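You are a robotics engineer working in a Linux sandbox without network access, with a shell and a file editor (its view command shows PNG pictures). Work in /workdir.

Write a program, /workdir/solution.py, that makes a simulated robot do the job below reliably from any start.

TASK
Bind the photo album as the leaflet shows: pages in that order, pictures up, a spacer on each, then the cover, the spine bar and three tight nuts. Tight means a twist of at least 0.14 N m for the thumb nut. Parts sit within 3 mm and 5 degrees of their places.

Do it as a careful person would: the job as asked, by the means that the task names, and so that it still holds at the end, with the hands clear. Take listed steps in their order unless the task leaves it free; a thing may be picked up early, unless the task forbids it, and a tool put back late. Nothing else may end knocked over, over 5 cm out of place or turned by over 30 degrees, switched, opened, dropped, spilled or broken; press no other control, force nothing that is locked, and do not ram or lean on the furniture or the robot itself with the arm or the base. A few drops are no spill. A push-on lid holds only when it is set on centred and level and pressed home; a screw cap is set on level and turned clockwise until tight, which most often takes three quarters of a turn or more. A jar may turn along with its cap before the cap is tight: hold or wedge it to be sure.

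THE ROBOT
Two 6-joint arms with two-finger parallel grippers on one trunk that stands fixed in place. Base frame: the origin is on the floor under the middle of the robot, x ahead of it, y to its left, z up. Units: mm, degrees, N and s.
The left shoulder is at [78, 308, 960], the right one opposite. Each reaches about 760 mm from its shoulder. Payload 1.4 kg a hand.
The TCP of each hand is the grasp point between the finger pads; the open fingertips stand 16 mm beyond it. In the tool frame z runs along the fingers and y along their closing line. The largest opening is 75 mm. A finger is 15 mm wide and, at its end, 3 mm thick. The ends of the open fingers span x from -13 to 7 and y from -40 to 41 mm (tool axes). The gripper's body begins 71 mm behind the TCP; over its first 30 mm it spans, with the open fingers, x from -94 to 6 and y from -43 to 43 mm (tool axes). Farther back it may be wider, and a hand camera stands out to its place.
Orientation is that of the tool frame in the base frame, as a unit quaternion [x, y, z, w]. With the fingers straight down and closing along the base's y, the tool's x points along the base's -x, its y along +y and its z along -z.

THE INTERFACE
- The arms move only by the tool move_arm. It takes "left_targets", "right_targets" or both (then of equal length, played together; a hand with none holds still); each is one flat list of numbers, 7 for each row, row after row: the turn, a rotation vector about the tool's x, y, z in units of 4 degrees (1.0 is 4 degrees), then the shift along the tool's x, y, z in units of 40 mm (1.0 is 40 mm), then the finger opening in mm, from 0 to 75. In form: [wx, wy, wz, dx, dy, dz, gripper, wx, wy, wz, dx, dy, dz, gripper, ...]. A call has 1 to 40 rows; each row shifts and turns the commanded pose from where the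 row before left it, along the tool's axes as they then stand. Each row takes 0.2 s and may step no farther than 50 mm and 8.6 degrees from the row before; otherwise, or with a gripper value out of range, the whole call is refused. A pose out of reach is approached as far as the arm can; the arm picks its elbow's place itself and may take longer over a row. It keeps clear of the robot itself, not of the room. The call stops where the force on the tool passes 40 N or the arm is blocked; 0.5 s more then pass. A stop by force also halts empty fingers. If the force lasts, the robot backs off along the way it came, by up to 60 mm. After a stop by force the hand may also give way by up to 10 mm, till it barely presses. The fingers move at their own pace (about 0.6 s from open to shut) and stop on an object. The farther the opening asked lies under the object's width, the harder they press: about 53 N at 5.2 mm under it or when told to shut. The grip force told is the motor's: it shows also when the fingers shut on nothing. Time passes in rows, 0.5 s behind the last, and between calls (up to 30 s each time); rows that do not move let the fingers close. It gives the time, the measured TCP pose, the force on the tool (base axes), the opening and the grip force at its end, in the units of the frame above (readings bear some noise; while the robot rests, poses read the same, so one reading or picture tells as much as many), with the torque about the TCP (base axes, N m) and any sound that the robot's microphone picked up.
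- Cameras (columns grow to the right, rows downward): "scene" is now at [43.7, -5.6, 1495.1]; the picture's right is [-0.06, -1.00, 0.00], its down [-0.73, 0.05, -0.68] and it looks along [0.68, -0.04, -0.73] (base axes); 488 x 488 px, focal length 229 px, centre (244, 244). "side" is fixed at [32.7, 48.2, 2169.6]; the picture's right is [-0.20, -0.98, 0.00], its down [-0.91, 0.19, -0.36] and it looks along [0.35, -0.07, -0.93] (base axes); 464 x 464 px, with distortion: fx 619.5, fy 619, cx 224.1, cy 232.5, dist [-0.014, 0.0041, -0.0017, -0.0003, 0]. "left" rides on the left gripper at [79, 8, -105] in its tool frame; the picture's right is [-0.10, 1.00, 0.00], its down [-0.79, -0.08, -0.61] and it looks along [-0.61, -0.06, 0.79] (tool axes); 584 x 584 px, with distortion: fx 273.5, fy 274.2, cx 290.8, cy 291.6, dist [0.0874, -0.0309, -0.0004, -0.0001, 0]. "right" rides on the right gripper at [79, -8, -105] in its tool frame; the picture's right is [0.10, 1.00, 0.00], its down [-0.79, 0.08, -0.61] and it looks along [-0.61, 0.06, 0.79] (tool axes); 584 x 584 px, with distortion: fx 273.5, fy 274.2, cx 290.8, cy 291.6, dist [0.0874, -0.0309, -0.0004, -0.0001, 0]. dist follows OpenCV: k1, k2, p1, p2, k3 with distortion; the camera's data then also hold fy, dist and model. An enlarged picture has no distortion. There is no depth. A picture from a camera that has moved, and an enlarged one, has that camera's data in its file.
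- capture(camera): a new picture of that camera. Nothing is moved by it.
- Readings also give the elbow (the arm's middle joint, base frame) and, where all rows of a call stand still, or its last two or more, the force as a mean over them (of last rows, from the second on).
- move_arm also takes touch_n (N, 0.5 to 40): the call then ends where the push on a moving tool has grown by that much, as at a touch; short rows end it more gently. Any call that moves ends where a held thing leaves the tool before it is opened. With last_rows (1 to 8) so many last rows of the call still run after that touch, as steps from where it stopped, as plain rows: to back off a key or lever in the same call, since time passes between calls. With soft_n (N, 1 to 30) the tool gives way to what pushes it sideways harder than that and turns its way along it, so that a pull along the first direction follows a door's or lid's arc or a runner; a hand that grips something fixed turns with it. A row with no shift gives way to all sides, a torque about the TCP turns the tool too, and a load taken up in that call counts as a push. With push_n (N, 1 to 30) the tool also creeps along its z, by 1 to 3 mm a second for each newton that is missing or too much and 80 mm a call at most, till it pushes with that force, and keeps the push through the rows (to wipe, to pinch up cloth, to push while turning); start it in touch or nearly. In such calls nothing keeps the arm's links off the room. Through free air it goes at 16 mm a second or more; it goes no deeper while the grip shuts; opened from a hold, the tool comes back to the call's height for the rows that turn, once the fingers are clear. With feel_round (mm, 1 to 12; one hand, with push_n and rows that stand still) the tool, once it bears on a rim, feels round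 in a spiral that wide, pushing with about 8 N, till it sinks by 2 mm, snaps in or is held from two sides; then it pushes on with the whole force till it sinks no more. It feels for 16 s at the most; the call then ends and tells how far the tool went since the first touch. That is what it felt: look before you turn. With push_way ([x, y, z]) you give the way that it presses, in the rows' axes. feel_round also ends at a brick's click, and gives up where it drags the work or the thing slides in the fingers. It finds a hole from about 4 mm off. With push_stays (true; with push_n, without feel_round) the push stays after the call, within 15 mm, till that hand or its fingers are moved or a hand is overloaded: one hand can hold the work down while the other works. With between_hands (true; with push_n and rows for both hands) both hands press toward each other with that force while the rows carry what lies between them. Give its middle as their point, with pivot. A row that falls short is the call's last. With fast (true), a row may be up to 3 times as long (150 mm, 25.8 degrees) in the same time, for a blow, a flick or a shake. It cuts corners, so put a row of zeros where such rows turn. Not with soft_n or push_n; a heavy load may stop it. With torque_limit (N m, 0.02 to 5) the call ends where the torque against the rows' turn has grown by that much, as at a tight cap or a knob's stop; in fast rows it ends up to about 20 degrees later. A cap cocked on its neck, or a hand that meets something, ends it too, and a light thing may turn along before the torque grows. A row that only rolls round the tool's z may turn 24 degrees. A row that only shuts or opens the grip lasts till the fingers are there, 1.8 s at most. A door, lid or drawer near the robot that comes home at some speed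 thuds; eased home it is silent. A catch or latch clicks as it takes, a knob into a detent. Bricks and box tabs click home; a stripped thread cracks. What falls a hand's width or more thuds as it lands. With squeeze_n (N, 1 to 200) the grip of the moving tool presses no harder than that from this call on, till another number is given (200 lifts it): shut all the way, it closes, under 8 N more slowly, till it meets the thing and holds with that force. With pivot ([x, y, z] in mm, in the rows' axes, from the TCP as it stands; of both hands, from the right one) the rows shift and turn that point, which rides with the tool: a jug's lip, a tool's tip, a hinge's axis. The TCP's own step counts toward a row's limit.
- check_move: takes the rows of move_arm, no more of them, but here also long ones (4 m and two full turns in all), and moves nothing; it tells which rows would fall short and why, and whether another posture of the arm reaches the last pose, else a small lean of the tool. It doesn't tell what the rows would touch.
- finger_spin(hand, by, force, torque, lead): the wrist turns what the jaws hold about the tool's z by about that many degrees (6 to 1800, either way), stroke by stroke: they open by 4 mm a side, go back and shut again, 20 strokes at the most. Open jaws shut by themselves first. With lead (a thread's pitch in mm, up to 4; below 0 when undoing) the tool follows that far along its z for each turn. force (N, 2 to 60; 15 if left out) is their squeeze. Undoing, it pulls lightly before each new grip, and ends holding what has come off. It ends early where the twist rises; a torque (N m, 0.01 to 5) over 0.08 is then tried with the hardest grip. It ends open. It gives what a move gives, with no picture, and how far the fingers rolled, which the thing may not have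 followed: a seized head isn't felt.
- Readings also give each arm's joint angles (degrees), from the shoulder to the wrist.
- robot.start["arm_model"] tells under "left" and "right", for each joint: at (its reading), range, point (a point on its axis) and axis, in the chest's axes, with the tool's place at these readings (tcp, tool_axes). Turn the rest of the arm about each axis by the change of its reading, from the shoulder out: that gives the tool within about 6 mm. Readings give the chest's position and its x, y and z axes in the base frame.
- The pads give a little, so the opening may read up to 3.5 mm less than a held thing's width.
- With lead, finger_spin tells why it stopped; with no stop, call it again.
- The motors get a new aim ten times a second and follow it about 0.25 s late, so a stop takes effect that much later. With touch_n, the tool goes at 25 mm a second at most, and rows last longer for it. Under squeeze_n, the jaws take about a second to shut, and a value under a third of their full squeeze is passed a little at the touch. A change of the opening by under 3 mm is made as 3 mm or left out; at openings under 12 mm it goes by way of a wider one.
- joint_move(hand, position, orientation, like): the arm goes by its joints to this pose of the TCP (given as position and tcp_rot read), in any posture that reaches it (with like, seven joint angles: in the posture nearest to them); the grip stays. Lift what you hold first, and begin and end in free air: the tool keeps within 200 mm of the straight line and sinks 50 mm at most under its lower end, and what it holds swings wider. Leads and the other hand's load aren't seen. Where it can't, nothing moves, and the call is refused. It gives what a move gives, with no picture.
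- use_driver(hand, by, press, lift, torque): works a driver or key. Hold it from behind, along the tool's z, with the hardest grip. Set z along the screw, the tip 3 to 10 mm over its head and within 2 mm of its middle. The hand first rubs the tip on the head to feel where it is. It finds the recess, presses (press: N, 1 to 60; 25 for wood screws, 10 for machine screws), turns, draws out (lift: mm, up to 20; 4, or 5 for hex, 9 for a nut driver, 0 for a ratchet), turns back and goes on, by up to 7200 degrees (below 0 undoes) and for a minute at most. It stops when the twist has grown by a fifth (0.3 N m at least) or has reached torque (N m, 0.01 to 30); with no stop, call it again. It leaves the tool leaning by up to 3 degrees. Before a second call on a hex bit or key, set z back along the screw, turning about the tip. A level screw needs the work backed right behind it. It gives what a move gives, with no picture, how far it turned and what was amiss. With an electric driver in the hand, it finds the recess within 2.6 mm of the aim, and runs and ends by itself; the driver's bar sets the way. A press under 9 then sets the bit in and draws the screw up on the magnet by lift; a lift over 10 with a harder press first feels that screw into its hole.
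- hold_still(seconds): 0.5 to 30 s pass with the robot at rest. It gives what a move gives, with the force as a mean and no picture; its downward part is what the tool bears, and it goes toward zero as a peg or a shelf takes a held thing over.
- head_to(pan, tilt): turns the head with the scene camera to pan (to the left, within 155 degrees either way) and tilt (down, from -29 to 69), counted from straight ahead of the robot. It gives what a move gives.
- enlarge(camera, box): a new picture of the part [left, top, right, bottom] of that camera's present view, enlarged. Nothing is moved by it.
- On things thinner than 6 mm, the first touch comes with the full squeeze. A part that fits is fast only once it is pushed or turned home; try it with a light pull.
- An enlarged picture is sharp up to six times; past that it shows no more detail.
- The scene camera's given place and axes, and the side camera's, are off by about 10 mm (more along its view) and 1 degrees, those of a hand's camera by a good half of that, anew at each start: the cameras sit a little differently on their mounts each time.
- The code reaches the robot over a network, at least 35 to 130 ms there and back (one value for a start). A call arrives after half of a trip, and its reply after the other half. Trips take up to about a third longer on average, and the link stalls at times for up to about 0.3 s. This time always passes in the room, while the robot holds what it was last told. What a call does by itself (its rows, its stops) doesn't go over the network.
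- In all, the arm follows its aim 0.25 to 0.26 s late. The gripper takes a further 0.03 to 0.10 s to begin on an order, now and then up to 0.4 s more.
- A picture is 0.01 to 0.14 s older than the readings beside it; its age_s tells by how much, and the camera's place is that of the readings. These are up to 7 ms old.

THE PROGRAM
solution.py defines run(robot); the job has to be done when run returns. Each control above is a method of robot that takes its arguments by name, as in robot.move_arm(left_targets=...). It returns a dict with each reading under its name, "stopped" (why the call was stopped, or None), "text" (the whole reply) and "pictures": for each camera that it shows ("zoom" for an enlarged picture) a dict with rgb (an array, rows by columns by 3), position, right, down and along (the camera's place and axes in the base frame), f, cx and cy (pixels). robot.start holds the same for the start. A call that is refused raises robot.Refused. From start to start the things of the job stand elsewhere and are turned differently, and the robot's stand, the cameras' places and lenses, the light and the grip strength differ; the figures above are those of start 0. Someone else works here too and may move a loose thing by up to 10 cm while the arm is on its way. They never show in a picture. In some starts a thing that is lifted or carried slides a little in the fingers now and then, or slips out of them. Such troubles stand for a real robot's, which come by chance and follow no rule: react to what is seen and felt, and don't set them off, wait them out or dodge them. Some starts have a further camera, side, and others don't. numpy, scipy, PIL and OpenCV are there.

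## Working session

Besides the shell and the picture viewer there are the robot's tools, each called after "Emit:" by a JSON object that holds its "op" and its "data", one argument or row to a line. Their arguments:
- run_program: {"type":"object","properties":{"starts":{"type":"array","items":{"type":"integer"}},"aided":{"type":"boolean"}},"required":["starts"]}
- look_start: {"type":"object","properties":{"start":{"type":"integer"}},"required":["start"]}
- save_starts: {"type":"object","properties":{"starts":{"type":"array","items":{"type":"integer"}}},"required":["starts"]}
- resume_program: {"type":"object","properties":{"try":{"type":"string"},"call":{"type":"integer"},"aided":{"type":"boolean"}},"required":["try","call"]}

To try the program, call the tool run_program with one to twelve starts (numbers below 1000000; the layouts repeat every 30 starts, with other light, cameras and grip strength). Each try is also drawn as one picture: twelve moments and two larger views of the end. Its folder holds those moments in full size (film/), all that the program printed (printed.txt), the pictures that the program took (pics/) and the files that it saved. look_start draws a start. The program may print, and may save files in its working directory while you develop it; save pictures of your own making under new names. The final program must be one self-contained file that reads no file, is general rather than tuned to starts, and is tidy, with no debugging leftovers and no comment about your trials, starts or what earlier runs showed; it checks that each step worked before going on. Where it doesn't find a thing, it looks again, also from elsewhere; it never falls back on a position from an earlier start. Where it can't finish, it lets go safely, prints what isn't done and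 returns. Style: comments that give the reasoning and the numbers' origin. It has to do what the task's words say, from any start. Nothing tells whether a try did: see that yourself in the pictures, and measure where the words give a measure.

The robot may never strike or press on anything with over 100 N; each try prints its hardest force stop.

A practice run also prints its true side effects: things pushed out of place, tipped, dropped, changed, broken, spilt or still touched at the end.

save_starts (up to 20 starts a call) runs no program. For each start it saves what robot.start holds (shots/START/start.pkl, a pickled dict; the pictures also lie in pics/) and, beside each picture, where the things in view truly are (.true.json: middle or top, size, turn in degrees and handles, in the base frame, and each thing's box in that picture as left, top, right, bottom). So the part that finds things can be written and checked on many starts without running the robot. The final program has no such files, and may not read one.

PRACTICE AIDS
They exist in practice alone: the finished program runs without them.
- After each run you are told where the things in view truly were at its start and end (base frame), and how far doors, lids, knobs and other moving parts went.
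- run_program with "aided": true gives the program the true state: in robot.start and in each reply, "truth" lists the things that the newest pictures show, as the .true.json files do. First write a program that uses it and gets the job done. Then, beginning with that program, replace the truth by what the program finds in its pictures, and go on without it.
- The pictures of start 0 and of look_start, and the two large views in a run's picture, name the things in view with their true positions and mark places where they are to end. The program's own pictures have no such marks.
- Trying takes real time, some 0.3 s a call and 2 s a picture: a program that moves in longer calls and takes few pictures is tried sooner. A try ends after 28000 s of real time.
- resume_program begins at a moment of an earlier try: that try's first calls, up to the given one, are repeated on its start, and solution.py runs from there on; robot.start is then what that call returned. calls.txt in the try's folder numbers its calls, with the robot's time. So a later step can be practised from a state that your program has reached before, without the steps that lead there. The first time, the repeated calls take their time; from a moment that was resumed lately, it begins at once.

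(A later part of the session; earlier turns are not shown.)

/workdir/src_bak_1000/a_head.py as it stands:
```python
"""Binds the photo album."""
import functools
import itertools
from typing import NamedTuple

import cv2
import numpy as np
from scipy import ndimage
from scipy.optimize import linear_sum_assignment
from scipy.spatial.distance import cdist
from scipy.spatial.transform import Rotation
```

```bash
cd /workdir; ls; wc -l src/*.py; free -m
```

```text
am.py
am2.py
ba.py
build.py
chk.py
e1.py
e2.py
e3.py
e4.py
ed.py
fake.py
fb.py
kin.py
lg
mont.py
nuts_all.pkl
nuts_true.pkl
off.py
pics
poses9.pkl
poses9b.pkl
probe.npy
probe.pkl
runs
sh.py
shots
solution.py
src
src_bak_0508
src_bak_1000
st.py
st2.py
start0
t.py
t2.py
v
    14 src/a_head.py
    71 src/b_geom.py
   292 src/c_vision.py
   124 src/d_things.py
    52 src/dev.py
   339 src/e_arm.py
   166 src/f_bench.py
   246 src/g_survey.py
   248 src/h_stack.py
   271 src/i_nuts.py
    99 src/j_run.py
    16 src/x1.py
     7 src/x2.py
    10 src/x3.py
    62 src/x4.py
    34 src/x5.py
    17 src/x6.py
   110 src/x_base.py
  2178 total
               total        used        free      shared  buff/cache   available
Mem:            3984         365        3513          13         341        3619
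Swap:              0           0           0
```

```bash
cd /workdir; cat src/a_head.py src/b_geom.py src/c_vision.py
```

```text
"""Binds the photo album."""
import contextlib
import functools
import itertools
from typing import NamedTuple

import cv2
import numpy as np
from scipy import ndimage
from scipy.optimize import linear_sum_assignment
from scipy.spatial.distance import cdist
from scipy.spatial.transform import Rotation


# ---------------------------------------------------------------- geometry
# Poses are 4 x 4 matrices; lengths are in mm and angles in degrees throughout.

def unit(v):
    v = np.asarray(v, float)
    return v / np.linalg.norm(v, axis=-1, keepdims=True)


def rot(v):
    return Rotation.from_rotvec(np.radians(np.asarray(v, float))).as_matrix()


def rotvec(R):
    return np.degrees(Rotation.from_matrix(R).as_rotvec())


def pose(R=None, p=(0, 0, 0)):
    T = np.eye(4)
    if R is not None:
        T[:3, :3] = R
    T[:3, 3] = p
    return T


def shift(x=0, y=0, z=0):
    return pose(p=(x, y, z))


def turn(x=0, y=0, z=0):
    return pose(rot((x, y, z)))


def inv(T):
    return pose(T[:3, :3].T, -T[:3, :3].T @ T[:3, 3])


def apply(T, X):
    return np.asarray(X, float) @ T[:3, :3].T + T[:3, 3]


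def axes(z, y):
    """The pose at the origin whose z axis is z and whose y axis is nearest to y."""
    z = unit(z)
    y = unit(y - z * (z @ np.asarray(y, float)))
    return pose(np.c_[np.cross(y, z), y, z])


def motion(x, centre):
    """The rigid motion that turns by x[:3] about a centre and then shifts by x[3:]."""
    R = rot(x[:3])
    return pose(R, centre - R @ centre + x[3:])


def offset(A, B):
    """Turn and shift, in the outer frame's axes, that lead from pose A to pose B."""
    return np.r_[rotvec(B[:3, :3] @ A[:3, :3].T), B[:3, 3] - A[:3, 3]]


def gap(A, B):
    x = offset(A, B)
    return np.linalg.norm(x[3:]), np.linalg.norm(x[:3])


def blend(A, B, s):
    return motion(s * offset(A, B), A[:3, 3]) @ A


def heading(T):
    return np.degrees(np.arctan2(T[1, 0], T[0, 0]))


# ---------------------------------------------------------------- pictures

class View:
    """One picture with its lens and the pose T that its camera is believed to have."""

    def __init__(self, picture, T):
        self.rgb = picture['rgb']
        self.f = np.array([picture['f'], picture.get('fy', picture['f'])], float)
        # The given centre counts from the picture's corner, arrays count from the first pixel's middle.
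        self.c = np.array([picture['cx'], picture['cy']], float) - 0.5
        self.dist = np.asarray(picture.get('dist', np.zeros(5)), float)
        self.size = self.rgb.shape[0]
        self.T = T
        self.screens, self.balls = [], np.zeros((0, 4))      # the things and arms that may be in the way
        # On a logarithmic scale an edge is as strong in the shade as in the light.
        self.log = np.log(cv2.GaussianBlur(self.rgb.astype(np.float32), (0, 0), 0.7) + 12)

    @property
    def eye(self):
        return self.T[:3, 3]

    def bend(self, u):
        a, b = u[..., 0], u[..., 1]
        k1, k2, p1, p2, _ = self.dist
        r2 = np.minimum(a * a + b * b, 2.5)
        k = 1 + k1 * r2 + k2 * r2 * r2
        return np.stack([a * k + 2 * p1 * a * b + p2 * (r2 + 2 * a * a),
                         b * k + p1 * (r2 + 2 * b * b) + 2 * p2 * a * b], -1)

    def px(self, X):
        x = apply(inv(self.T), X)
        return self.bend(x[..., :2] / np.maximum(x[..., 2:], 1e-3)) * self.f + self.c

    def ray(self, pixel):
        v = u = (np.asarray(pixel, float) - self.c) / self.f
        for _ in range(8):
            u = u + v - self.bend(u)
        return unit(np.concatenate([u, np.ones_like(u[..., :1])], -1) @ self.T[:3, :3].T)

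    def on_level(self, pixel, z):
        d = self.ray(pixel)
        return self.eye + d * (z - self.eye[2]) / d[..., 2:]

    def shows(self, pixel, margin=0):
        return ((pixel >= margin) & (pixel <= self.size - 1 - margin)).all(-1)

    def colours(self, X):
        return sample(self.rgb, self.px(X)).astype(np.float32)


def sample(image, pixel):
    """Bilinear values of an image at an array of pixel positions."""
    flat = np.clip(pixel, -9, 9999).astype(np.float32).reshape(-1, 2)
    rows = np.resize(flat, (-(-len(flat) // 1024), 1024, 2))
    values = cv2.remap(image, rows, None, cv2.INTER_LINEAR, borderMode=cv2.BORDER_REPLICATE)
    return values.reshape(-1, *image.shape[2:])[:len(flat)].reshape(*pixel.shape[:-1], *image.shape[2:])


class Shape:
    """A thing as the edges that a camera can see of it, and as boxes that hide what is behind."""

    def __init__(self):
        self.boxes, self.rods, self.rows = [], [], np.zeros((0, 12))

    def line(self, a, b, n1, n2=(0, 0, 0), step=2.0):
        """An edge between faces with the normals n1 and n2, or a line drawn on the face n1."""
        a, b = np.asarray(a, float), np.asarray(b, float)
        n = max(int(np.linalg.norm(b - a) / step), 1)
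        points = a + np.outer((np.arange(n) + 0.5) / n, b - a)
        rest = np.r_[unit(b - a), n1, n2]
        self.rows = np.vstack([self.rows, np.c_[points, np.tile(rest, (n, 1))]])
        return self

    def ring(self, x, y, z, radius, n=16, lower=False):
        """A circle on a level face, or the lower rim of a cylinder, of which only the near half shows."""
        a = np.arange(n) * 2 * np.pi / n
        out = np.c_[np.cos(a), np.sin(a), np.zeros(n)]
        face = out if lower else np.tile([0, 0, 1.0], (n, 1))
        self.rows = np.vstack([self.rows, np.c_[(x, y, z) + radius * out, np.cross([0, 0, 1], out), face, 0 * out]])
        return self

    def box(self, *spans, edges=True):
        spans = np.array(spans, float)
        self.boxes.append(spans)
        for k, i, j in itertools.product(range(3 * edges), (0, 1), (0, 1)):
            a, b = (k + 1) % 3, (k + 2) % 3
            ends = np.zeros((2, 3))
            ends[:, k], ends[:, a], ends[:, b] = spans[k], spans[a, i], spans[b, j]
            self.line(*ends, np.eye(3)[a] * (2 * i - 1), np.eye(3)[b] * (2 * j - 1))
        return self

    def rod(self, x, y, low, high, radius):
        self.rods.append((x, y, low, high, radius))
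        return self

    @functools.cache
    def skin(self):
        """Points along the edges of the boxes, at most 20 mm apart."""
        points = []
        for spans in self.boxes:
            grid = np.array(list(itertools.product(*(np.linspace(a, b, int((b - a) / 20) + 2) for a, b in spans))))
            points.append(grid[(grid[..., None] == spans).any(2).sum(1) > 1])
        return np.vstack(points)

    def edges(self, T, eye):
        """Points and directions of the edges that face an eye, with the thing at pose T."""
        eye = apply(inv(T), eye)
        P, D, N1, N2 = np.split(self.rows, 4, axis=1)
        sight = unit(eye - P)
        # An edge between two visible faces of one colour is too faint to be of use.
        facing = ((sight * N1).sum(1) > 0.02) != ((sight * N2).sum(1) > 0.02)
        P, D = [P[facing]], [D[facing]]
        for x, y, low, high, radius in self.rods:
            side = radius * unit([eye[1] - y, x - eye[0], 0])
            axis = np.array([[x, y, z] for z in np.arange(low + 0.75, high, 1.5)])
            P += [axis + side, axis - side]
            D += [np.tile([0, 0, 1.0], (2 * len(axis), 1))]
        return apply(T, np.vstack(P)), np.vstack(D) @ T[:3, :3].T


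def hidden(points, eye, things, balls):
    """Which points lie behind a box of one of the things (shape, pose) or a ball (x, y, z, radius)."""
    behind = np.zeros(len(points), bool)
    for shape, T in things:
        P = apply(inv(T), points)
        D = apply(inv(T), eye) - P + 1e-9
        for spans in shape.boxes:
            # The boxes are shrunk a little, so that they don't hide their own edges.
            t0, t1 = (spans[:, 0] + 0.3 - P) / D, (spans[:, 1] - 0.3 - P) / D
            near, far = np.minimum(t0, t1).max(1), np.maximum(t0, t1).min(1)
            behind |= (near < far) & (far > 0) & (near < 1)
    centres = balls[:, :3] - eye
    depth = unit(points - eye) @ centres.T
    pierced = (centres ** 2).sum(1) - depth ** 2 < balls[:, 3] ** 2
    between = (depth > 30) & (depth < np.linalg.norm(points - eye, axis=1)[:, None])
    return behind | (pierced & between).any(1)


def outline(view, things):
    """The edge points and directions of the things that a view should show."""
    P, D = map(np.vstack, zip(*(shape.edges(T, view.eye) for shape, T in things)))
    keep = view.shows(view.px(P), 4) & ((P - view.eye) @ view.T[:3, 2] > 20)
    P, D = P[keep], D[keep]
    # One point to a cell of 4 pixels, or far and crowded edges would outvote the near ones.
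    keep = np.unique(view.px(P) // 4 @ (1, 1000), return_index=True)[1]
    P, D = P[keep], D[keep]
    keep = ~hidden(P, view.eye, [*things, *view.screens], view.balls)
    return P[keep], D[keep]


def probe(view, P, D, centre, spread):
    """Looks for edges along the normals of the predicted ones, as far as the pose is uncertain.

    Gives, for each point, how it moves along its normal with the six numbers of a motion about
    `centre`, and the offsets and weights of the edges found. The unit is the error to be expected
    of one edge point: 0.6 pixels for the picture and 0.15 mm for the model."""
    u = view.px(P)
    along = unit(view.px(P + 0.1 * D) - u + 1e-9)
    normal = along[:, ::-1] * (1, -1)
    J = np.stack([((view.px(apply(motion(0.05 * e, centre), P)) - u) * normal).sum(1) / 0.05 for e in np.eye(6)], 1)
    reach = int(np.clip(2.5 * np.percentile(np.linalg.norm(J @ spread, axis=1), 75) + 3, 4, 70))
    step = 0.5 if reach <= 10 else 1.0
    at = np.arange(-reach - 1, reach + 1.01, step)
    grid = u[:, None] + at[:, None] * normal[:, None]
    profile = sum(sample(view.log, grid + k * along[:, None]) for k in (-1.5, 0, 1.5)) / 3
    slope = np.linalg.norm(np.gradient(profile, step, axis=1), axis=2) * view.shows(grid, 1)
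    a, b, c = slope[:, :-2], slope[:, 1:-1], slope[:, 2:]
    peak = np.where((b > a) & (b >= c) & (a > 0) & (c > 0), b, 0)
    where = at[1:-1] + step * 0.5 * (a - c) / np.minimum(a - 2 * b + c, -1e-9)
    best = np.argsort(-peak, axis=1)[:, :8]
    # Grain gives slopes of about 0.02 a pixel, a clear edge 0.1 and more.
    peak = np.maximum(np.take_along_axis(peak, best, 1) - 0.025, 0)
    where = np.take_along_axis(where, best, 1) * (peak > 0)
    error = np.hypot(0.6, 0.15 * view.f[0] / np.linalg.norm(P - view.eye, axis=1))[:, None]
    return J / error, where / error, peak / (peak + 0.05)


def settle(J, where, weight, x, pull, widths):
    """Draws the motion x to the edges near it, with a kernel that narrows; pull(x) is the prior."""
    for width in widths:
        near = weight * np.exp(-0.5 * ((where - (J @ x)[:, None]) / width) ** 2)
        share = near * weight
        share /= share.sum(1, keepdims=True) + 1e-9
        trust = near.max(1)
        # Neighbouring points err together: about eight of them count as one measurement.
        H = (J.T * trust) @ J / (8 * width ** 2)
        x = np.linalg.solve(H + pull[0], (J.T * trust) @ (share * where).sum(1) / (8 * width ** 2) + pull[0] @ pull[1])
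    return x, trust, H


class Fit(NamedTuple):
    move: np.ndarray      # the rigid motion that brings the things onto their edges
    quality: float        # the share of the predicted edge points that were found, 0 to 1
    qualities: list       # the same for each view
    spread: np.ndarray    # the covariance of the motion's six numbers


def doubt(degrees, mm):
    """The covariance of a pose that is right within about so many degrees and millimetres."""
    return np.diag(np.r_[np.broadcast_to(degrees, 3), np.broadcast_to(mm, 3)] ** 2.0)


def align(views, things, centre, spread, rounds=1):
    """Moves things as one rigid body onto the edges in the views; spread is the doubt about centre."""
    prior, root = np.linalg.inv(spread), np.linalg.cholesky(spread)
    random = np.random.default_rng(0)
    move, centre = np.eye(4), np.asarray(centre, float)
    for scale in [0.6 ** k for k in range(rounds)] + [0.15, 0]:
        moved, middle = [(shape, move @ T) for shape, T in things], apply(move, centre)
        outlines = [outline(view, moved) for view in views]
        if sum(len(P) for P, _ in outlines) < 12:
            return Fit(move, 0.0, [0.0] * len(views), spread)
        probes = [probe(view, P, D, middle, scale * root) for view, (P, D) in zip(views, outlines) if len(P)]
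        J, where, weight = map(np.vstack, zip(*probes))
        pull = prior, offset(move @ shift(*centre), shift(*centre))
        width = max(scale * np.median(np.linalg.norm(J @ root, axis=1)) / 4, 1.5)
        starts = [np.zeros(6)]
        if scale > 0.15:
            # Repeated edges make false minima: try many motions and follow up the best of them.
            trials = random.normal(size=(4000, 6)) @ root.T * scale
            some = random.permutation(len(J))[:300]
            grid = np.arange(-40, 41) * width / 2
            table = (weight[some, :, None] * np.exp(-0.5 * ((where[some, :, None] - grid) / width) ** 2)).max(1)
            cell = np.clip(np.rint(trials @ J[some].T * 2 / width).astype(int) + 40, 0, 80)
            starts += list(trials[np.argsort(-table[np.arange(len(some)), cell].sum(1))[:20]])
        widths = np.r_[np.geomspace(width, 1.0, 10), 1.0, 1.0]
        x, trust, H = max((settle(J, where, weight, x, pull, widths) for x in starts),
                          key=lambda r: r[1].sum() - 2 * (r[0] - pull[1]) @ prior @ (r[0] - pull[1]))
        move = motion(x, middle) @ move
    parts = np.split(trust, np.cumsum([len(P) for P, _ in outlines])[:-1])
    return Fit(move, trust.mean(), [p.sum() / max(len(p), 12) for p in parts], np.linalg.inv(H + prior))


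def presence(views, things):
    """The share of the things' edge points that the views show just where they are predicted."""
    found = []
    for view in views:
        P, D = outline(view, things)
        if len(P):
            _, where, weight = probe(view, P, D, P[0], np.zeros((6, 6)))
            found += list((weight * np.exp(-0.5 * where ** 2)).max(1))
    return sum(found) / max(len(found), 12)


def carry(views, move):
    """Corrects the pose of a camera's views; the arms, which are seen from it, go along."""
    for view in views:
        view.T = move @ view.T
        view.balls = np.c_[apply(move, view.balls[:, :3]), view.balls[:, 3]]


def level(z, low, high, pitch):
    """A grid of points on the level z; rows run along x and columns along y."""
    x, y = (np.arange(a, b, pitch) for a, b in zip(low, high))
    return np.stack([*np.meshgrid(x, y, indexing='ij'), np.full((len(x), len(y)), z)], -1)


def redraw(views, X):
    """The views as one map of a grid of points, and which of these they show."""
    image, inside = np.zeros(X.shape, np.float32), np.zeros(X.shape[:2], bool)
    for view in views:
        u = view.px(X)
        shown = view.shows(u) & ((X - view.eye) @ view.T[:3, 2] > 20)
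        image[shown] = sample(view.log, u)[shown]
        inside |= shown
    return image, inside


def search(views, shape, z, low, high, headings, pitch=2.0):
    """Where a flat pattern of lines along x and y best fits the level z: (score, pose), best first."""
    image, inside = redraw(views, level(z, low, high, pitch))
    image = cv2.GaussianBlur(image, (0, 0), 1.0)
    inside = cv2.erode(inside.astype(np.uint8), np.ones((7, 7), np.uint8))
    slopes = np.stack(np.gradient(image, axis=(0, 1)), -1) * inside[..., None, None]
    half = int(np.linalg.norm(shape.rows[:, :2], axis=1).max() / pitch) + 1
    scores = np.zeros((len(headings), *inside.shape), np.float32)
    for score, angle in zip(scores, headings):
        R = rot((0, 0, angle))[:2, :2].astype(np.float32)
        strength = np.linalg.norm(slopes @ R, axis=2)
        for k in (0, 1):
            edge = np.maximum(strength[..., k] - strength[..., 1 - k], 0)
            cells = np.rint(shape.rows[abs(shape.rows[:, 3 + k]) < 0.1, :2] @ R.T / pitch).astype(int) + half
            kernel = np.zeros((2 * half + 1,) * 2, np.float32)
            np.add.at(kernel, tuple(cells.T), 1 / len(shape.rows))
            score += cv2.filter2D(edge / (edge + 0.06), -1, kernel, borderType=cv2.BORDER_CONSTANT)
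    best = scores.max(0)
    peaks = np.argwhere((best == ndimage.maximum_filter(best, 5)) & (best > 0.6 * best.max()))
    found = [(best[i, j], shift(low[0] + i * pitch, low[1] + j * pitch, z) @ turn(z=headings[scores[:, i, j].argmax()]))
             for i, j in peaks]
    return sorted(found, key=lambda item: -item[0])
```

```bash
cd /workdir; cat src/d_things.py src/e_arm.py
```

```text
# ---------------------------------------------------------------- the things
# A part's frame has its origin under its middle hole, z up as in the finished album and x toward
# the spine. The jig's frame, at the foot of its middle post, is the world's. All sizes were
# measured in pictures taken from many sides.

X_AXIS, Y_AXIS, UP = np.eye(3)
POSTS = np.array([[0, -58.0, 0], [0, 0, 0], [0, 58.0, 0]])
TIP = 50.0            # height of the posts
TABLE = -40.0         # the jig holds the album's back 40 mm over the table
RAILS = -25.0         # top of the rails on which the strips lie
PAGE_TOPS = 108.0     # fore-edges of the pages that stand in their rack
SLOT_PITCH = 34.0


def jig_shape():
    """The wooden frame, the album's back in it, and the posts."""
    shape = Shape().box((-129, 20.5), (-94.5, 94.5), (-4.5, 0), edges=False)
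    shape.box((-87, 20.5), (-94.5, 94.5), (TABLE, -1), edges=False)
    shape.line((20.6, -93, -0.35), (20.6, 93, -0.35), UP, X_AXIS)
    shape.line((11.5, -84, -0.3), (11.5, 84, -0.3), UP)
    shape.line((-128.8, -70, -4.4), (-128.8, 70, -4.4), -X_AXIS)
    for s in (-1, 1):
        shape.box((-136.8, -87), sorted((s * 72.8, s * 94.5)), (TABLE, -1), edges=False)
        shape.line((-135, s * 94.65, -0.35), (19, s * 94.65, -0.35), UP, s * Y_AXIS)
        shape.line((-128, s * 85.5, -0.1), (10, s * 85.5, -0.1), UP)
        shape.line((-135, s * 94.8, -39), (19, s * 94.8, -39), s * Y_AXIS)
        shape.line((20, s * 94.6, -38), (20, s * 94.6, -2), s * Y_AXIS, X_AXIS)
        shape.line((-136.8, s * 94.3, -38), (-136.8, s * 94.3, -2), s * Y_AXIS, -X_AXIS)
        shape.line((-136.6, s * 72.8, -38), (-136.6, s * 72.8, -7), -s * Y_AXIS, -X_AXIS)
        shape.line((-136.8, s * 74, -39.2), (-136.8, s * 93, -39.2), -X_AXIS)
    for _, y, _ in POSTS:
        shape.rod(0, y, 0, TIP - 3, 2.75).box((-2, 2), (y - 2, y + 2), (0, TIP), edges=False)
    return shape


def part_shape(spine, leaf=0):
    """A strip with three holes, `spine` thick, with or without a leaf `leaf` thick on it."""
    shape = Shape().box((-129 if leaf else -11, 11), (-85, 85), (0, spine))
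    if leaf > spine:
        shape.box((-129, -11.5), (-85, 85), (0, leaf), edges=False)
        shape.line((-129, -85, leaf), (-129, 85, leaf), UP, -X_AXIS)
        for s in (-1, 1):
            shape.line((-129, s * 85, leaf), (-11.5, s * 85, leaf), UP, s * Y_AXIS)
    for _, y, _ in POSTS:
        shape.ring(0, y, spine, 3.0)
    return shape


def nut_shape():
    """A knurled head on a narrower collar."""
    shape = Shape().box((-7, 7), (-7, 7), (0, 14), edges=False).rod(0, 0, 4, 13, 9.8)
    shape.ring(0, 0, 13.85, 9.3, n=48).ring(0, 0, 13.85, 3.7, n=20).ring(0, 0, 3.9, 9.6, n=48, lower=True)
    return shape.ring(0, 0, 0, 6.6, n=32, lower=True)


def post_end_shape():
    """What shows of a post over the spine bar, with the rim of the bar's hole."""
    return Shape().box((-2, 2), (-2, 2), (0, 8), edges=False).rod(0, 0, 0.3, 7.5, 2.8).ring(0, 0, 9.2, 2.0).ring(0, 0, 0, 3.5, n=24)


def leaflet_shape():
    """A board with a grid of four by three panels; x runs to the reader's right and y up."""
    shape = Shape().box((-210, 210), (0, 300), (-4, 0))
    for x in np.linspace(-201.5, 201.5, 5):
        shape.line((x, 8, 0), (x, 270, 0), UP, step=4)
    for y in np.linspace(8, 270, 4):
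        shape.line((-201.5, y, 0), (201.5, y, 0), UP, step=4)
    return shape


def flat_pattern(*rectangles):
    shape = Shape()
    for (x0, x1), (y0, y1) in rectangles:
        corners = [(x0, y0, 0), (x1, y0, 0), (x1, y1, 0), (x0, y1, 0)]
        for a, b in zip(corners, corners[1:] + corners[:1]):
            shape.line(a, b, UP)
    return shape


JIG, LEAFLET, NUT, POST_END = jig_shape(), leaflet_shape(), nut_shape(), post_end_shape()
PROPPED = turn(y=30.6) @ axes(-X_AXIS, UP)      # the leaflet leans back
PANELS = np.array([(x, y, 0) for y in (183, 95.5, 8) for x in (-201.5, -100.75, 0, 100.75)])      # lower left corners
SPACER, BAR, PAGE, COVER = part_shape(3), part_shape(6), part_shape(2, 5), part_shape(5, 5)
STRIPS = SPACER, BAR
# The page rack's frame lies on the level of the pages' tops; its dividers end 80 mm lower.
PAGE_RACK = Shape().box((-100, 100), (-125, 125), (-148, -80), edges=False)
STANDING = shift(0, -2.5, -129) @ axes(Y_AXIS, -X_AXIS)
STRIP_RACK = Shape().box((-48, 48), (-150, 150), (TABLE, RAILS - 9), edges=False)
# The table ends 650 mm either side of the jig; beyond it may stand a wall or other furniture.
ROOM = Shape().box((-450, 450), (-900, 900), (TABLE - 40, TABLE), edges=False)
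for span in ((-900, -660), (660, 900)):
    ROOM.box((-900, 450), span, (TABLE, 900), edges=False)
TRUNK = Shape().box((-200, 150), (-450, 450), (0, 845), edges=False).box((-60, 80), (-50, 50), (845, 1250), edges=False)


class Part:
    def __init__(self, name, shape, T):
        self.name, self.shape, self.T = name, shape, T
        self.home = T                                      # where it was found
        self.in_hand = self.colour = self.way = None
        self.turns = 0.0                                   # how far a nut has been screwed on

    @property
    def width(self):
        """Its size between the fingers."""
        return 19.6 if self.shape is NUT else 22.0 if self.shape in STRIPS else 5.0

    @property
    def thickness(self):
        return self.shape.boxes[0][2, 1]

    @property
    def thing(self):
        return self.shape, self.T

    @property
    def skin(self):
        return apply(self.T, self.shape.skin())

    @property
    def middle(self):
        return apply(self.T, self.shape.boxes[0].mean(1))


# ---------------------------------------------------------------- the arms

class Trouble(Exception):
    """A step that could not be done."""


JOINTS = [0, 1, 3, 4, 5, 6]      # the third of the seven readings belongs to no joint


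PLATE_EDGE = 155, 850            # x and z of the upper front edge of the plate that bears the arms
AMPLE = 8.0                      # an ease (see Arm.ease) that leaves nothing to be wished for


def aside(swing):
    """Joint angles that hold a hand high, and swung outward by an angle."""
    return np.array([-swing, 5.0, 105, 78, 90, -swing])


def leaning(angle):
    """The hand pointing down, and by an angle ahead along x, with its fingers closing along y."""
    return turn(y=-angle) @ axes(-UP, Y_AXIS)


class Chain:
    """The nominal kinematics of one arm, in the base frame."""

    def __init__(self, model, chest):
        self.at = np.array(model['at'])[JOINTS]
        self.low, self.high = np.array(model['range'], float)[JOINTS].T
        self.low[2] = 20      # the elbow is straight at 14 degrees and must not come near it
        self.points = apply(chest, np.array(model['point'])[JOINTS])
        self.axes = unit(np.array(model['axis'])[JOINTS]) @ chest[:3, :3].T
        self.tool = chest @ pose(Rotation.from_matrix(np.transpose(model['tool_axes'])).as_matrix(), model['tcp'])

    def links(self, q):
        """The tool's pose, and a point and the axis of each joint."""
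        R, p, points, directions = np.eye(3), np.zeros(3), [], []
        for step, point, axis in zip(rot(self.axes * (q - self.at)[:, None]), self.points, self.axes):
            points.append(R @ point + p)
            directions.append(R @ axis)
            R = R @ step
            p = points[-1] - R @ point
        return pose(R, p) @ self.tool, np.array(points), np.array(directions)

    def solve(self, T, q):
        """Joint angles near q that give the pose T, whatever their limits; None if there are none."""
        scale = np.array([3.0, 3, 3, 1, 1, 1])
        for _ in range(40):
            tool, points, directions = self.links(q)
            error = offset(tool, T) * scale
            if abs(error).max() < 0.02:
                return q
            J = twists(directions, points, tool[:3, 3]) * scale[:, None]
            step = np.linalg.solve(J.T @ J + 0.01 * np.eye(6), J.T @ error)
            q = q + step * min(1, 20 / abs(step).max())
        return None


def twists(directions, points, at):
    """How a pose at a place turns and shifts for one degree about each of these axes (columns)."""
    return np.vstack([directions.T, np.radians(np.cross(directions, at - points)).T])


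def finger_shape(opening):
    """The outline of the fingers as their own camera sees it, in the tool frame."""
    shape = Shape()
    for s in (-1, 1):
        for a, b, normal in (((5.0, 3.7, 11.6), (5.8, 7.3, -11.9), X_AXIS),
                             ((8.2, 6.7, -16.3), (9.6, 17.2, -43.5), X_AXIS),
                             ((6.7, 0.5, 13.2), (6.6, 2.5, 13.3), X_AXIS),
                             ((4.2, 0.25, 16.2), (-2.9, 0.2, 16.1), -s * Y_AXIS),
                             ((-9.2, -0.2, 13.2), (-51.7, 2.3, -35.5), -s * Y_AXIS)):
            shape.line(*((np.add(end, (0, opening / 2, 0)) * (1, s, 1)) for end in (a, b)), normal, step=0.7)
    return shape


@functools.lru_cache
def hand_balls(opening):
    """The hand as balls (x, y, z, radius) in the tool frame."""
    balls = []
    # Each finger is a wedge: at the depth z it reaches from x = far to 7 and is 2 r thick.
    for z, far, r in ((14, -7, 2), (10, -11, 2.2), (5, -16, 2.6), (0, -20, 3), (-6, -26, 3.5), (-13, -33, 4),
                      (-21, -42, 5.5), (-31, -55, 7.5), (-44, -80, 11), (-60, -94, 16)):
        for x in np.linspace(far + r, 7 - r, int((7 - far) / (1.6 * r)) + 1):
            balls += [(x, s * (opening / 2 + r), z, r) for s in (-1, 1)]
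    balls += [(x, y, -84, 20) for x in np.linspace(-76, -12, 4) for y in np.linspace(-27, 27, 3)]      # the body
    balls += [(-44, 0, z, 36) for z in (-120, -145, -170)]                                            # its motor
    balls += [(x, 0, -125, 12) for x in range(0, 80, 18)] + [(86, 0, -114, 24)]                       # the camera
    return np.array(balls)


class Arm:
    """One arm, moved in the world's frame by a model of where its hand truly is.

    The readings are the motors'; the hand lies some millimetres and degrees from them. The model
    has 28 numbers, which a Kalman filter learns from what the hand's camera sees: the pose of the
    arm's base (6), the joints' zeros (6), their sag under the hand's weight (3), the play of the
    first joint (1), the camera's seat (6), and a rest (6) that is forgotten as the hand travels."""

    BASE, ZEROS, SAG, PLAY, SEAT, REST = slice(0, 6), slice(6, 12), slice(12, 15), 15, slice(16, 22), slice(22, 28)
    # Means and spreads as found by fitting the model to several arms; the fourth joint errs most.
    MEAN = np.r_[np.zeros(6), 0, 0.5, 0, 2.0, 0, 0, 0, 0.5, 0.5, 0.12, np.zeros(12)]
    SPREAD = np.r_[1, 1, 1.2, 15, 12, 10, 0.7, 1, 1, 2.2, 1.7, 1, 0.3, 0.4, 0.4, 0.04,
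                   0.4, 0.4, 0.4, 1, 1, 1, 0.15, 0.15, 0.15, 0.7, 0.7, 0.7]
    # How far (degrees) each joint stays behind its aim by friction; the first one's play is included.
    SLACK = np.array([0.25, 0.25, 0.3, 0.3, 0.2, 0.15])

    def __init__(self, robot, side):
        start = robot.start
        self.robot, self.side, self.sign = robot, side, 1 if side == 'left' else -1
        self.chain = Chain(start['arm_model'][side], pose(np.transpose(start['chest axes']), start['chest position']))
        self.base = np.eye(4)
        self.state, self.spread = self.MEAN.copy(), np.diag(self.SPREAD ** 2)
        self.sense, self.trim, self.lag = np.zeros(6), np.zeros(6), 0.0
        self.grip, self.held = 75.0, None
        self.q = np.array(start[side + '_joint angles'])[JOINTS]
        self.read(start)
        self.aim, self.goal, self.parked = self.reading, self.q, aside(np.clip(-self.q[0], 20, 45))
        self.mount = inv(self.reading) @ camera_pose(start['pictures'][side])

    # ---- the model

    def read(self, reply):
        self.reply = reply
        self.reading = pose(Rotation.from_quat(reply[self.side + '_tcp_rot']).as_matrix(), reply[self.side + '_position'])
        self.opening = reply[self.side + '_opening']
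        self.force = np.array(reply[self.side + '_contact_force'])
        self.torque = np.array(reply[self.side + '_torque'])
        angles = np.array(reply[self.side + '_joint angles'])[JOINTS]
        # The TCP's position is read more finely than the angles of the three large joints.
        tool, points, directions = self.chain.links(angles)
        J = twists(directions, points, tool[:3, 3]) / np.array([0.1, 0.1, 0.1, 0.2, 0.2, 0.2])[:, None]
        error = offset(tool, self.reading) / np.array([0.1, 0.1, 0.1, 0.2, 0.2, 0.2])
        self.arrive(angles + np.linalg.solve(J.T @ J + np.eye(6) / 0.06 ** 2, J.T @ error))

    def arrive(self, q):
        """Takes note that the motors have come to the angles q."""
        self.lag = np.clip(self.lag + (q[0] - self.q[0]) / max(self.state[self.PLAY], 0.03), -1, 1)
        keep = np.ones(28)
        keep[self.REST] = np.exp(-abs(q - self.q).max() / 12)
        self.state = self.state * keep
        self.spread = self.spread * np.outer(keep, keep) + np.diag((1 - keep ** 2) * self.SPREAD ** 2)
        self.q = q
        self.carry_load()

    def carry_load(self):
        if self.held:
            self.held.T = self.hand @ self.held.in_hand

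    def loads(self, q):
        """The lever (100 mm) of the hand's weight about the second, fourth and fifth joint, as columns."""
        tool, points, directions = self.chain.links(q)
        lever = -np.cross(directions, apply(tool, (-25, 0, -85)) - points)[:, 2] / 100
        return np.diag(lever - (0, 4, 0, 0, 0, 0))[:, [1, 3, 4]]

    def bends(self, q):
        return self.state[self.ZEROS] + self.loads(q) @ self.state[self.SAG]

    def mounted(self):
        """The pose of the nominal arm's base in the world, and that of the hand on its tool."""
        seat = self.state[self.SEAT]
        return self.base @ motion(self.state[self.BASE], self.chain.points[0]), pose(rot(seat[:3]), seat[3:])

    def links(self, q):
        base, seat = self.mounted()
        tool, points, directions = self.chain.links(q + self.bends(q))
        hand = base @ tool @ seat
        return motion(self.state[self.REST], hand[:3, 3]) @ hand, apply(base, points), directions @ base[:3, :3].T

    @property
    def angles(self):
        """The joint angles now, with the first joint's play taken out."""
        return self.q - np.eye(6)[0] * self.lag * self.state[self.PLAY]

    @property
    def hand(self):
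        return self.links(self.angles)[0]

    def solve(self, T, seed=None):
        """The joint angles that bring the hand to the world pose T, or None."""
        seed = self.goal if seed is None else np.asarray(seed, float)
        base, seat = self.mounted()
        q = self.chain.solve(inv(base) @ inv(motion(self.state[self.REST], T[:3, 3])) @ T @ inv(seat), seed)
        return None if q is None else q - self.bends(q - self.bends(q))

    def posture(self, T):
        """The joint angles for a world pose that keep farthest from the joints' limits."""
        seeds = [0, 50, 80, 20, 90, 0], [50, 60, 110, -60, 140, 90], [50, 60, 110, -60, 40, -90]
        return max((self.solve(T, seed) for seed in (self.goal, *seeds)), key=self.margin)

    def margin(self, q):
        """How far the arm is from the nearest of its limits, in degrees or in steps of 2 mm."""
        if q is None:
            return -99.0
        # The robot keeps its wrist, the hand's motor and the camera this far off its base plate.
        tool, points, _ = self.chain.links(q)
        places = np.vstack([points[3], apply(tool, [(-44, 0, -167), (86, 0, -114), (-94, 0, -75)])])
        room = np.linalg.norm(np.maximum(places[:, ::2] - PLATE_EDGE, 0), axis=1) - (63, 48, 36, 42)
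        return min(*(q - self.chain.low), *(self.chain.high - q), *(room / 2))

    def ease(self, q):
        """The margin, in which a stretched elbow counts too: under 50 degrees the hand's height is unsteady."""
        return -99.0 if q is None else min(self.margin(q), (q[2] - self.chain.low[2]) / 4)

    def sensitivity(self):
        """How the hand's pose changes with each number of the model."""
        hand, points, directions = self.links(self.angles)
        at, R, B = hand[:3, 3], hand[:3, :3], self.base[:3, :3]
        J = twists(directions, points, at)
        return np.hstack([twists(B.T, points[:1], at), np.vstack([0 * B, B]), J, J @ self.loads(self.q),
                          -self.lag * J[:, :1], np.kron(np.eye(2), R), np.eye(6)])

    def doubt(self):
        J = self.sensitivity()
        return J @ self.spread @ J.T + doubt(0.05, 0.2)

    def learn(self, hand, spread):
        """Takes in that the hand was seen at this pose, with this doubt left."""
        before = self.doubt()
        gain = self.spread @ self.sensitivity().T @ np.linalg.inv(before)
        for _ in range(3):
            self.state = self.state + gain @ offset(self.hand, hand)
        after = np.linalg.inv(np.linalg.inv(before) + np.linalg.inv(spread + doubt(0.03, 0.1)))
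        self.spread = self.spread - gain @ (before - after) @ gain.T
        self.carry_load()

    def balls(self, q=None, opening=None, seen_by_own=False):
        """The hand and the arm as balls in the world; the hand's camera doesn't hide its own view."""
        hand, points, directions = self.links(self.angles if q is None else q)
        own = hand_balls(round(self.opening if opening is None else opening))
        own = own[own[:, 0] < 10] if seen_by_own else own
        arm = np.vstack([np.linspace(points[1], points[2], 5), np.linspace(points[2], points[3], 7),
                         points[4], points[4] + 0.7 * (points[4] - apply(hand, (-44, 0, -167)))])
        return np.vstack([np.c_[apply(hand, own[:, :3]), own[:, 3]], np.c_[arm, np.full(len(arm), 44.0)]])

    # ---- moving

    def follow(self, path, grip=None, **options):
        """Moves through a list of joint angles; tells whether a limit on the torque ended the move.

        Each aim lies ahead of its goal by the joint's slack, on the side toward which it moves."""
        self.grip = self.grip if grip is None else float(grip)
        aims, last = [self.aim], self.goal
        for q in path:
            self.sense = np.clip(self.sense + (q - last) / 0.1, -1, 1)
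            self.trim = self.trim * np.exp(-abs(q - last).max() / 25)
            lead = self.trim + self.sense * self.SLACK
            n, longest = 0, 1.0
            while longest >= 1:      # rows of at most 30 mm and 8 degrees
                n = int(n * longest) + 1
                poses = [self.chain.links(last + (q - last) * (i + 1) / n + lead)[0] for i in range(n)]
                longest = max(max(np.divide(gap(a, b), (30, 8))) for a, b in zip(aims[-1:] + poses, poses))
            aims += poses
            last = q
        self.goal = last
        for k in range(1, len(aims), 40):
            steps = [inv(a) @ b for a, b in zip(aims[k - 1:k + 39], aims[k:k + 40])]
            rows = [float(v) for D in steps for v in (*rotvec(D[:3, :3]) / 4, *D[:3, 3] / 40, self.grip)]
            reply = self.robot.move_arm(**{self.side + '_targets': rows}, **options)
            if len(path) > 1 and not reply['stopped']:
                self.arrive(path[-2])
            self.read(reply)
            self.aim = aims[-1]
            if reply['stopped']:
                log('STOPPED', self.side, reply['stopped'], self.force, self.opening)  # dev
                self.aim, self.goal = self.reading, self.angles
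                self.sense, self.trim = np.zeros(6), np.zeros(6)
                self.refresh()
                if 'torque' not in reply['stopped']:
                    raise Trouble(f'the {self.side} arm was stopped')
                return True
        self.check_load()
        return False

    def trace(self, poses, seed=None):
        """The joint angles along a list of world poses, or None where the arm cannot follow them."""
        path = [self.goal if seed is None else seed]
        for T in poses:
            path.append(self.solve(T, path[-1]))
            if self.margin(path[-1]) < 0:
                return None
        return path[1:]

    def line(self, *corners, step=15.0, spin=5.0, **options):
        """Moves the hand along straight lines through these poses, at most `step` mm and `spin` degrees a row."""
        poses = []
        for A, B in itertools.pairwise([self.links(self.goal)[0], *corners]):
            n = int(max(np.divide(gap(A, B), (step, spin)))) + 1
            poses += [blend(A, B, (i + 1) / n) for i in range(n)]
        path = self.trace(poses)
        if path is None:
            raise Trouble(f'the {self.side} arm cannot reach far enough')
        return self.follow(path, **options)

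    def rebase(self):
        """Lets the next move count from where the arm has come to, not from where it was sent."""
        self.trim = np.clip(self.trim + self.goal - self.angles, -1.2, 1.2)
        self.goal = self.angles

    def home_in(self, T, points=((0, 0, 0),), within=0.8, tries=5):
        """Corrects the hand by its readings until these points of it are that near their places."""
        for _ in range(tries):
            if np.linalg.norm(apply(self.hand, points) - apply(T, points), axis=1).max() < within:
                break
            self.rebase()
            self.line(T)

    def refresh(self):
        """Reads the arm anew: it creeps a little after each move."""
        self.read(self.robot.hold_still(seconds=0.5))
        self.check_load()

    # ---- holding

    def grips(self, part):
        """Whether the fingers have stopped at the part's width; the pads give by up to 3.5 mm."""
        return -3.5 < self.opening - part.width < 1.2

    def check_load(self):
        if self.held and self.opening < self.held.width - 3.5:
            part, self.held = self.held, None
            raise Trouble(f'the {part.name} has slipped from the {self.side} hand')

    def take(self, part):
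        self.held, part.in_hand = part, inv(self.hand) @ part.T

    def shut(self, squeeze):
        self.follow([self.goal], grip=0, squeeze_n=squeeze)

    def open(self, opening):
        self.held = None
        self.follow([self.goal], grip=opening)


def camera_pose(picture):
    R = np.transpose([picture['right'], picture['down'], picture['along']])
    return pose(Rotation.from_matrix(R).as_matrix(), picture['position'])
```

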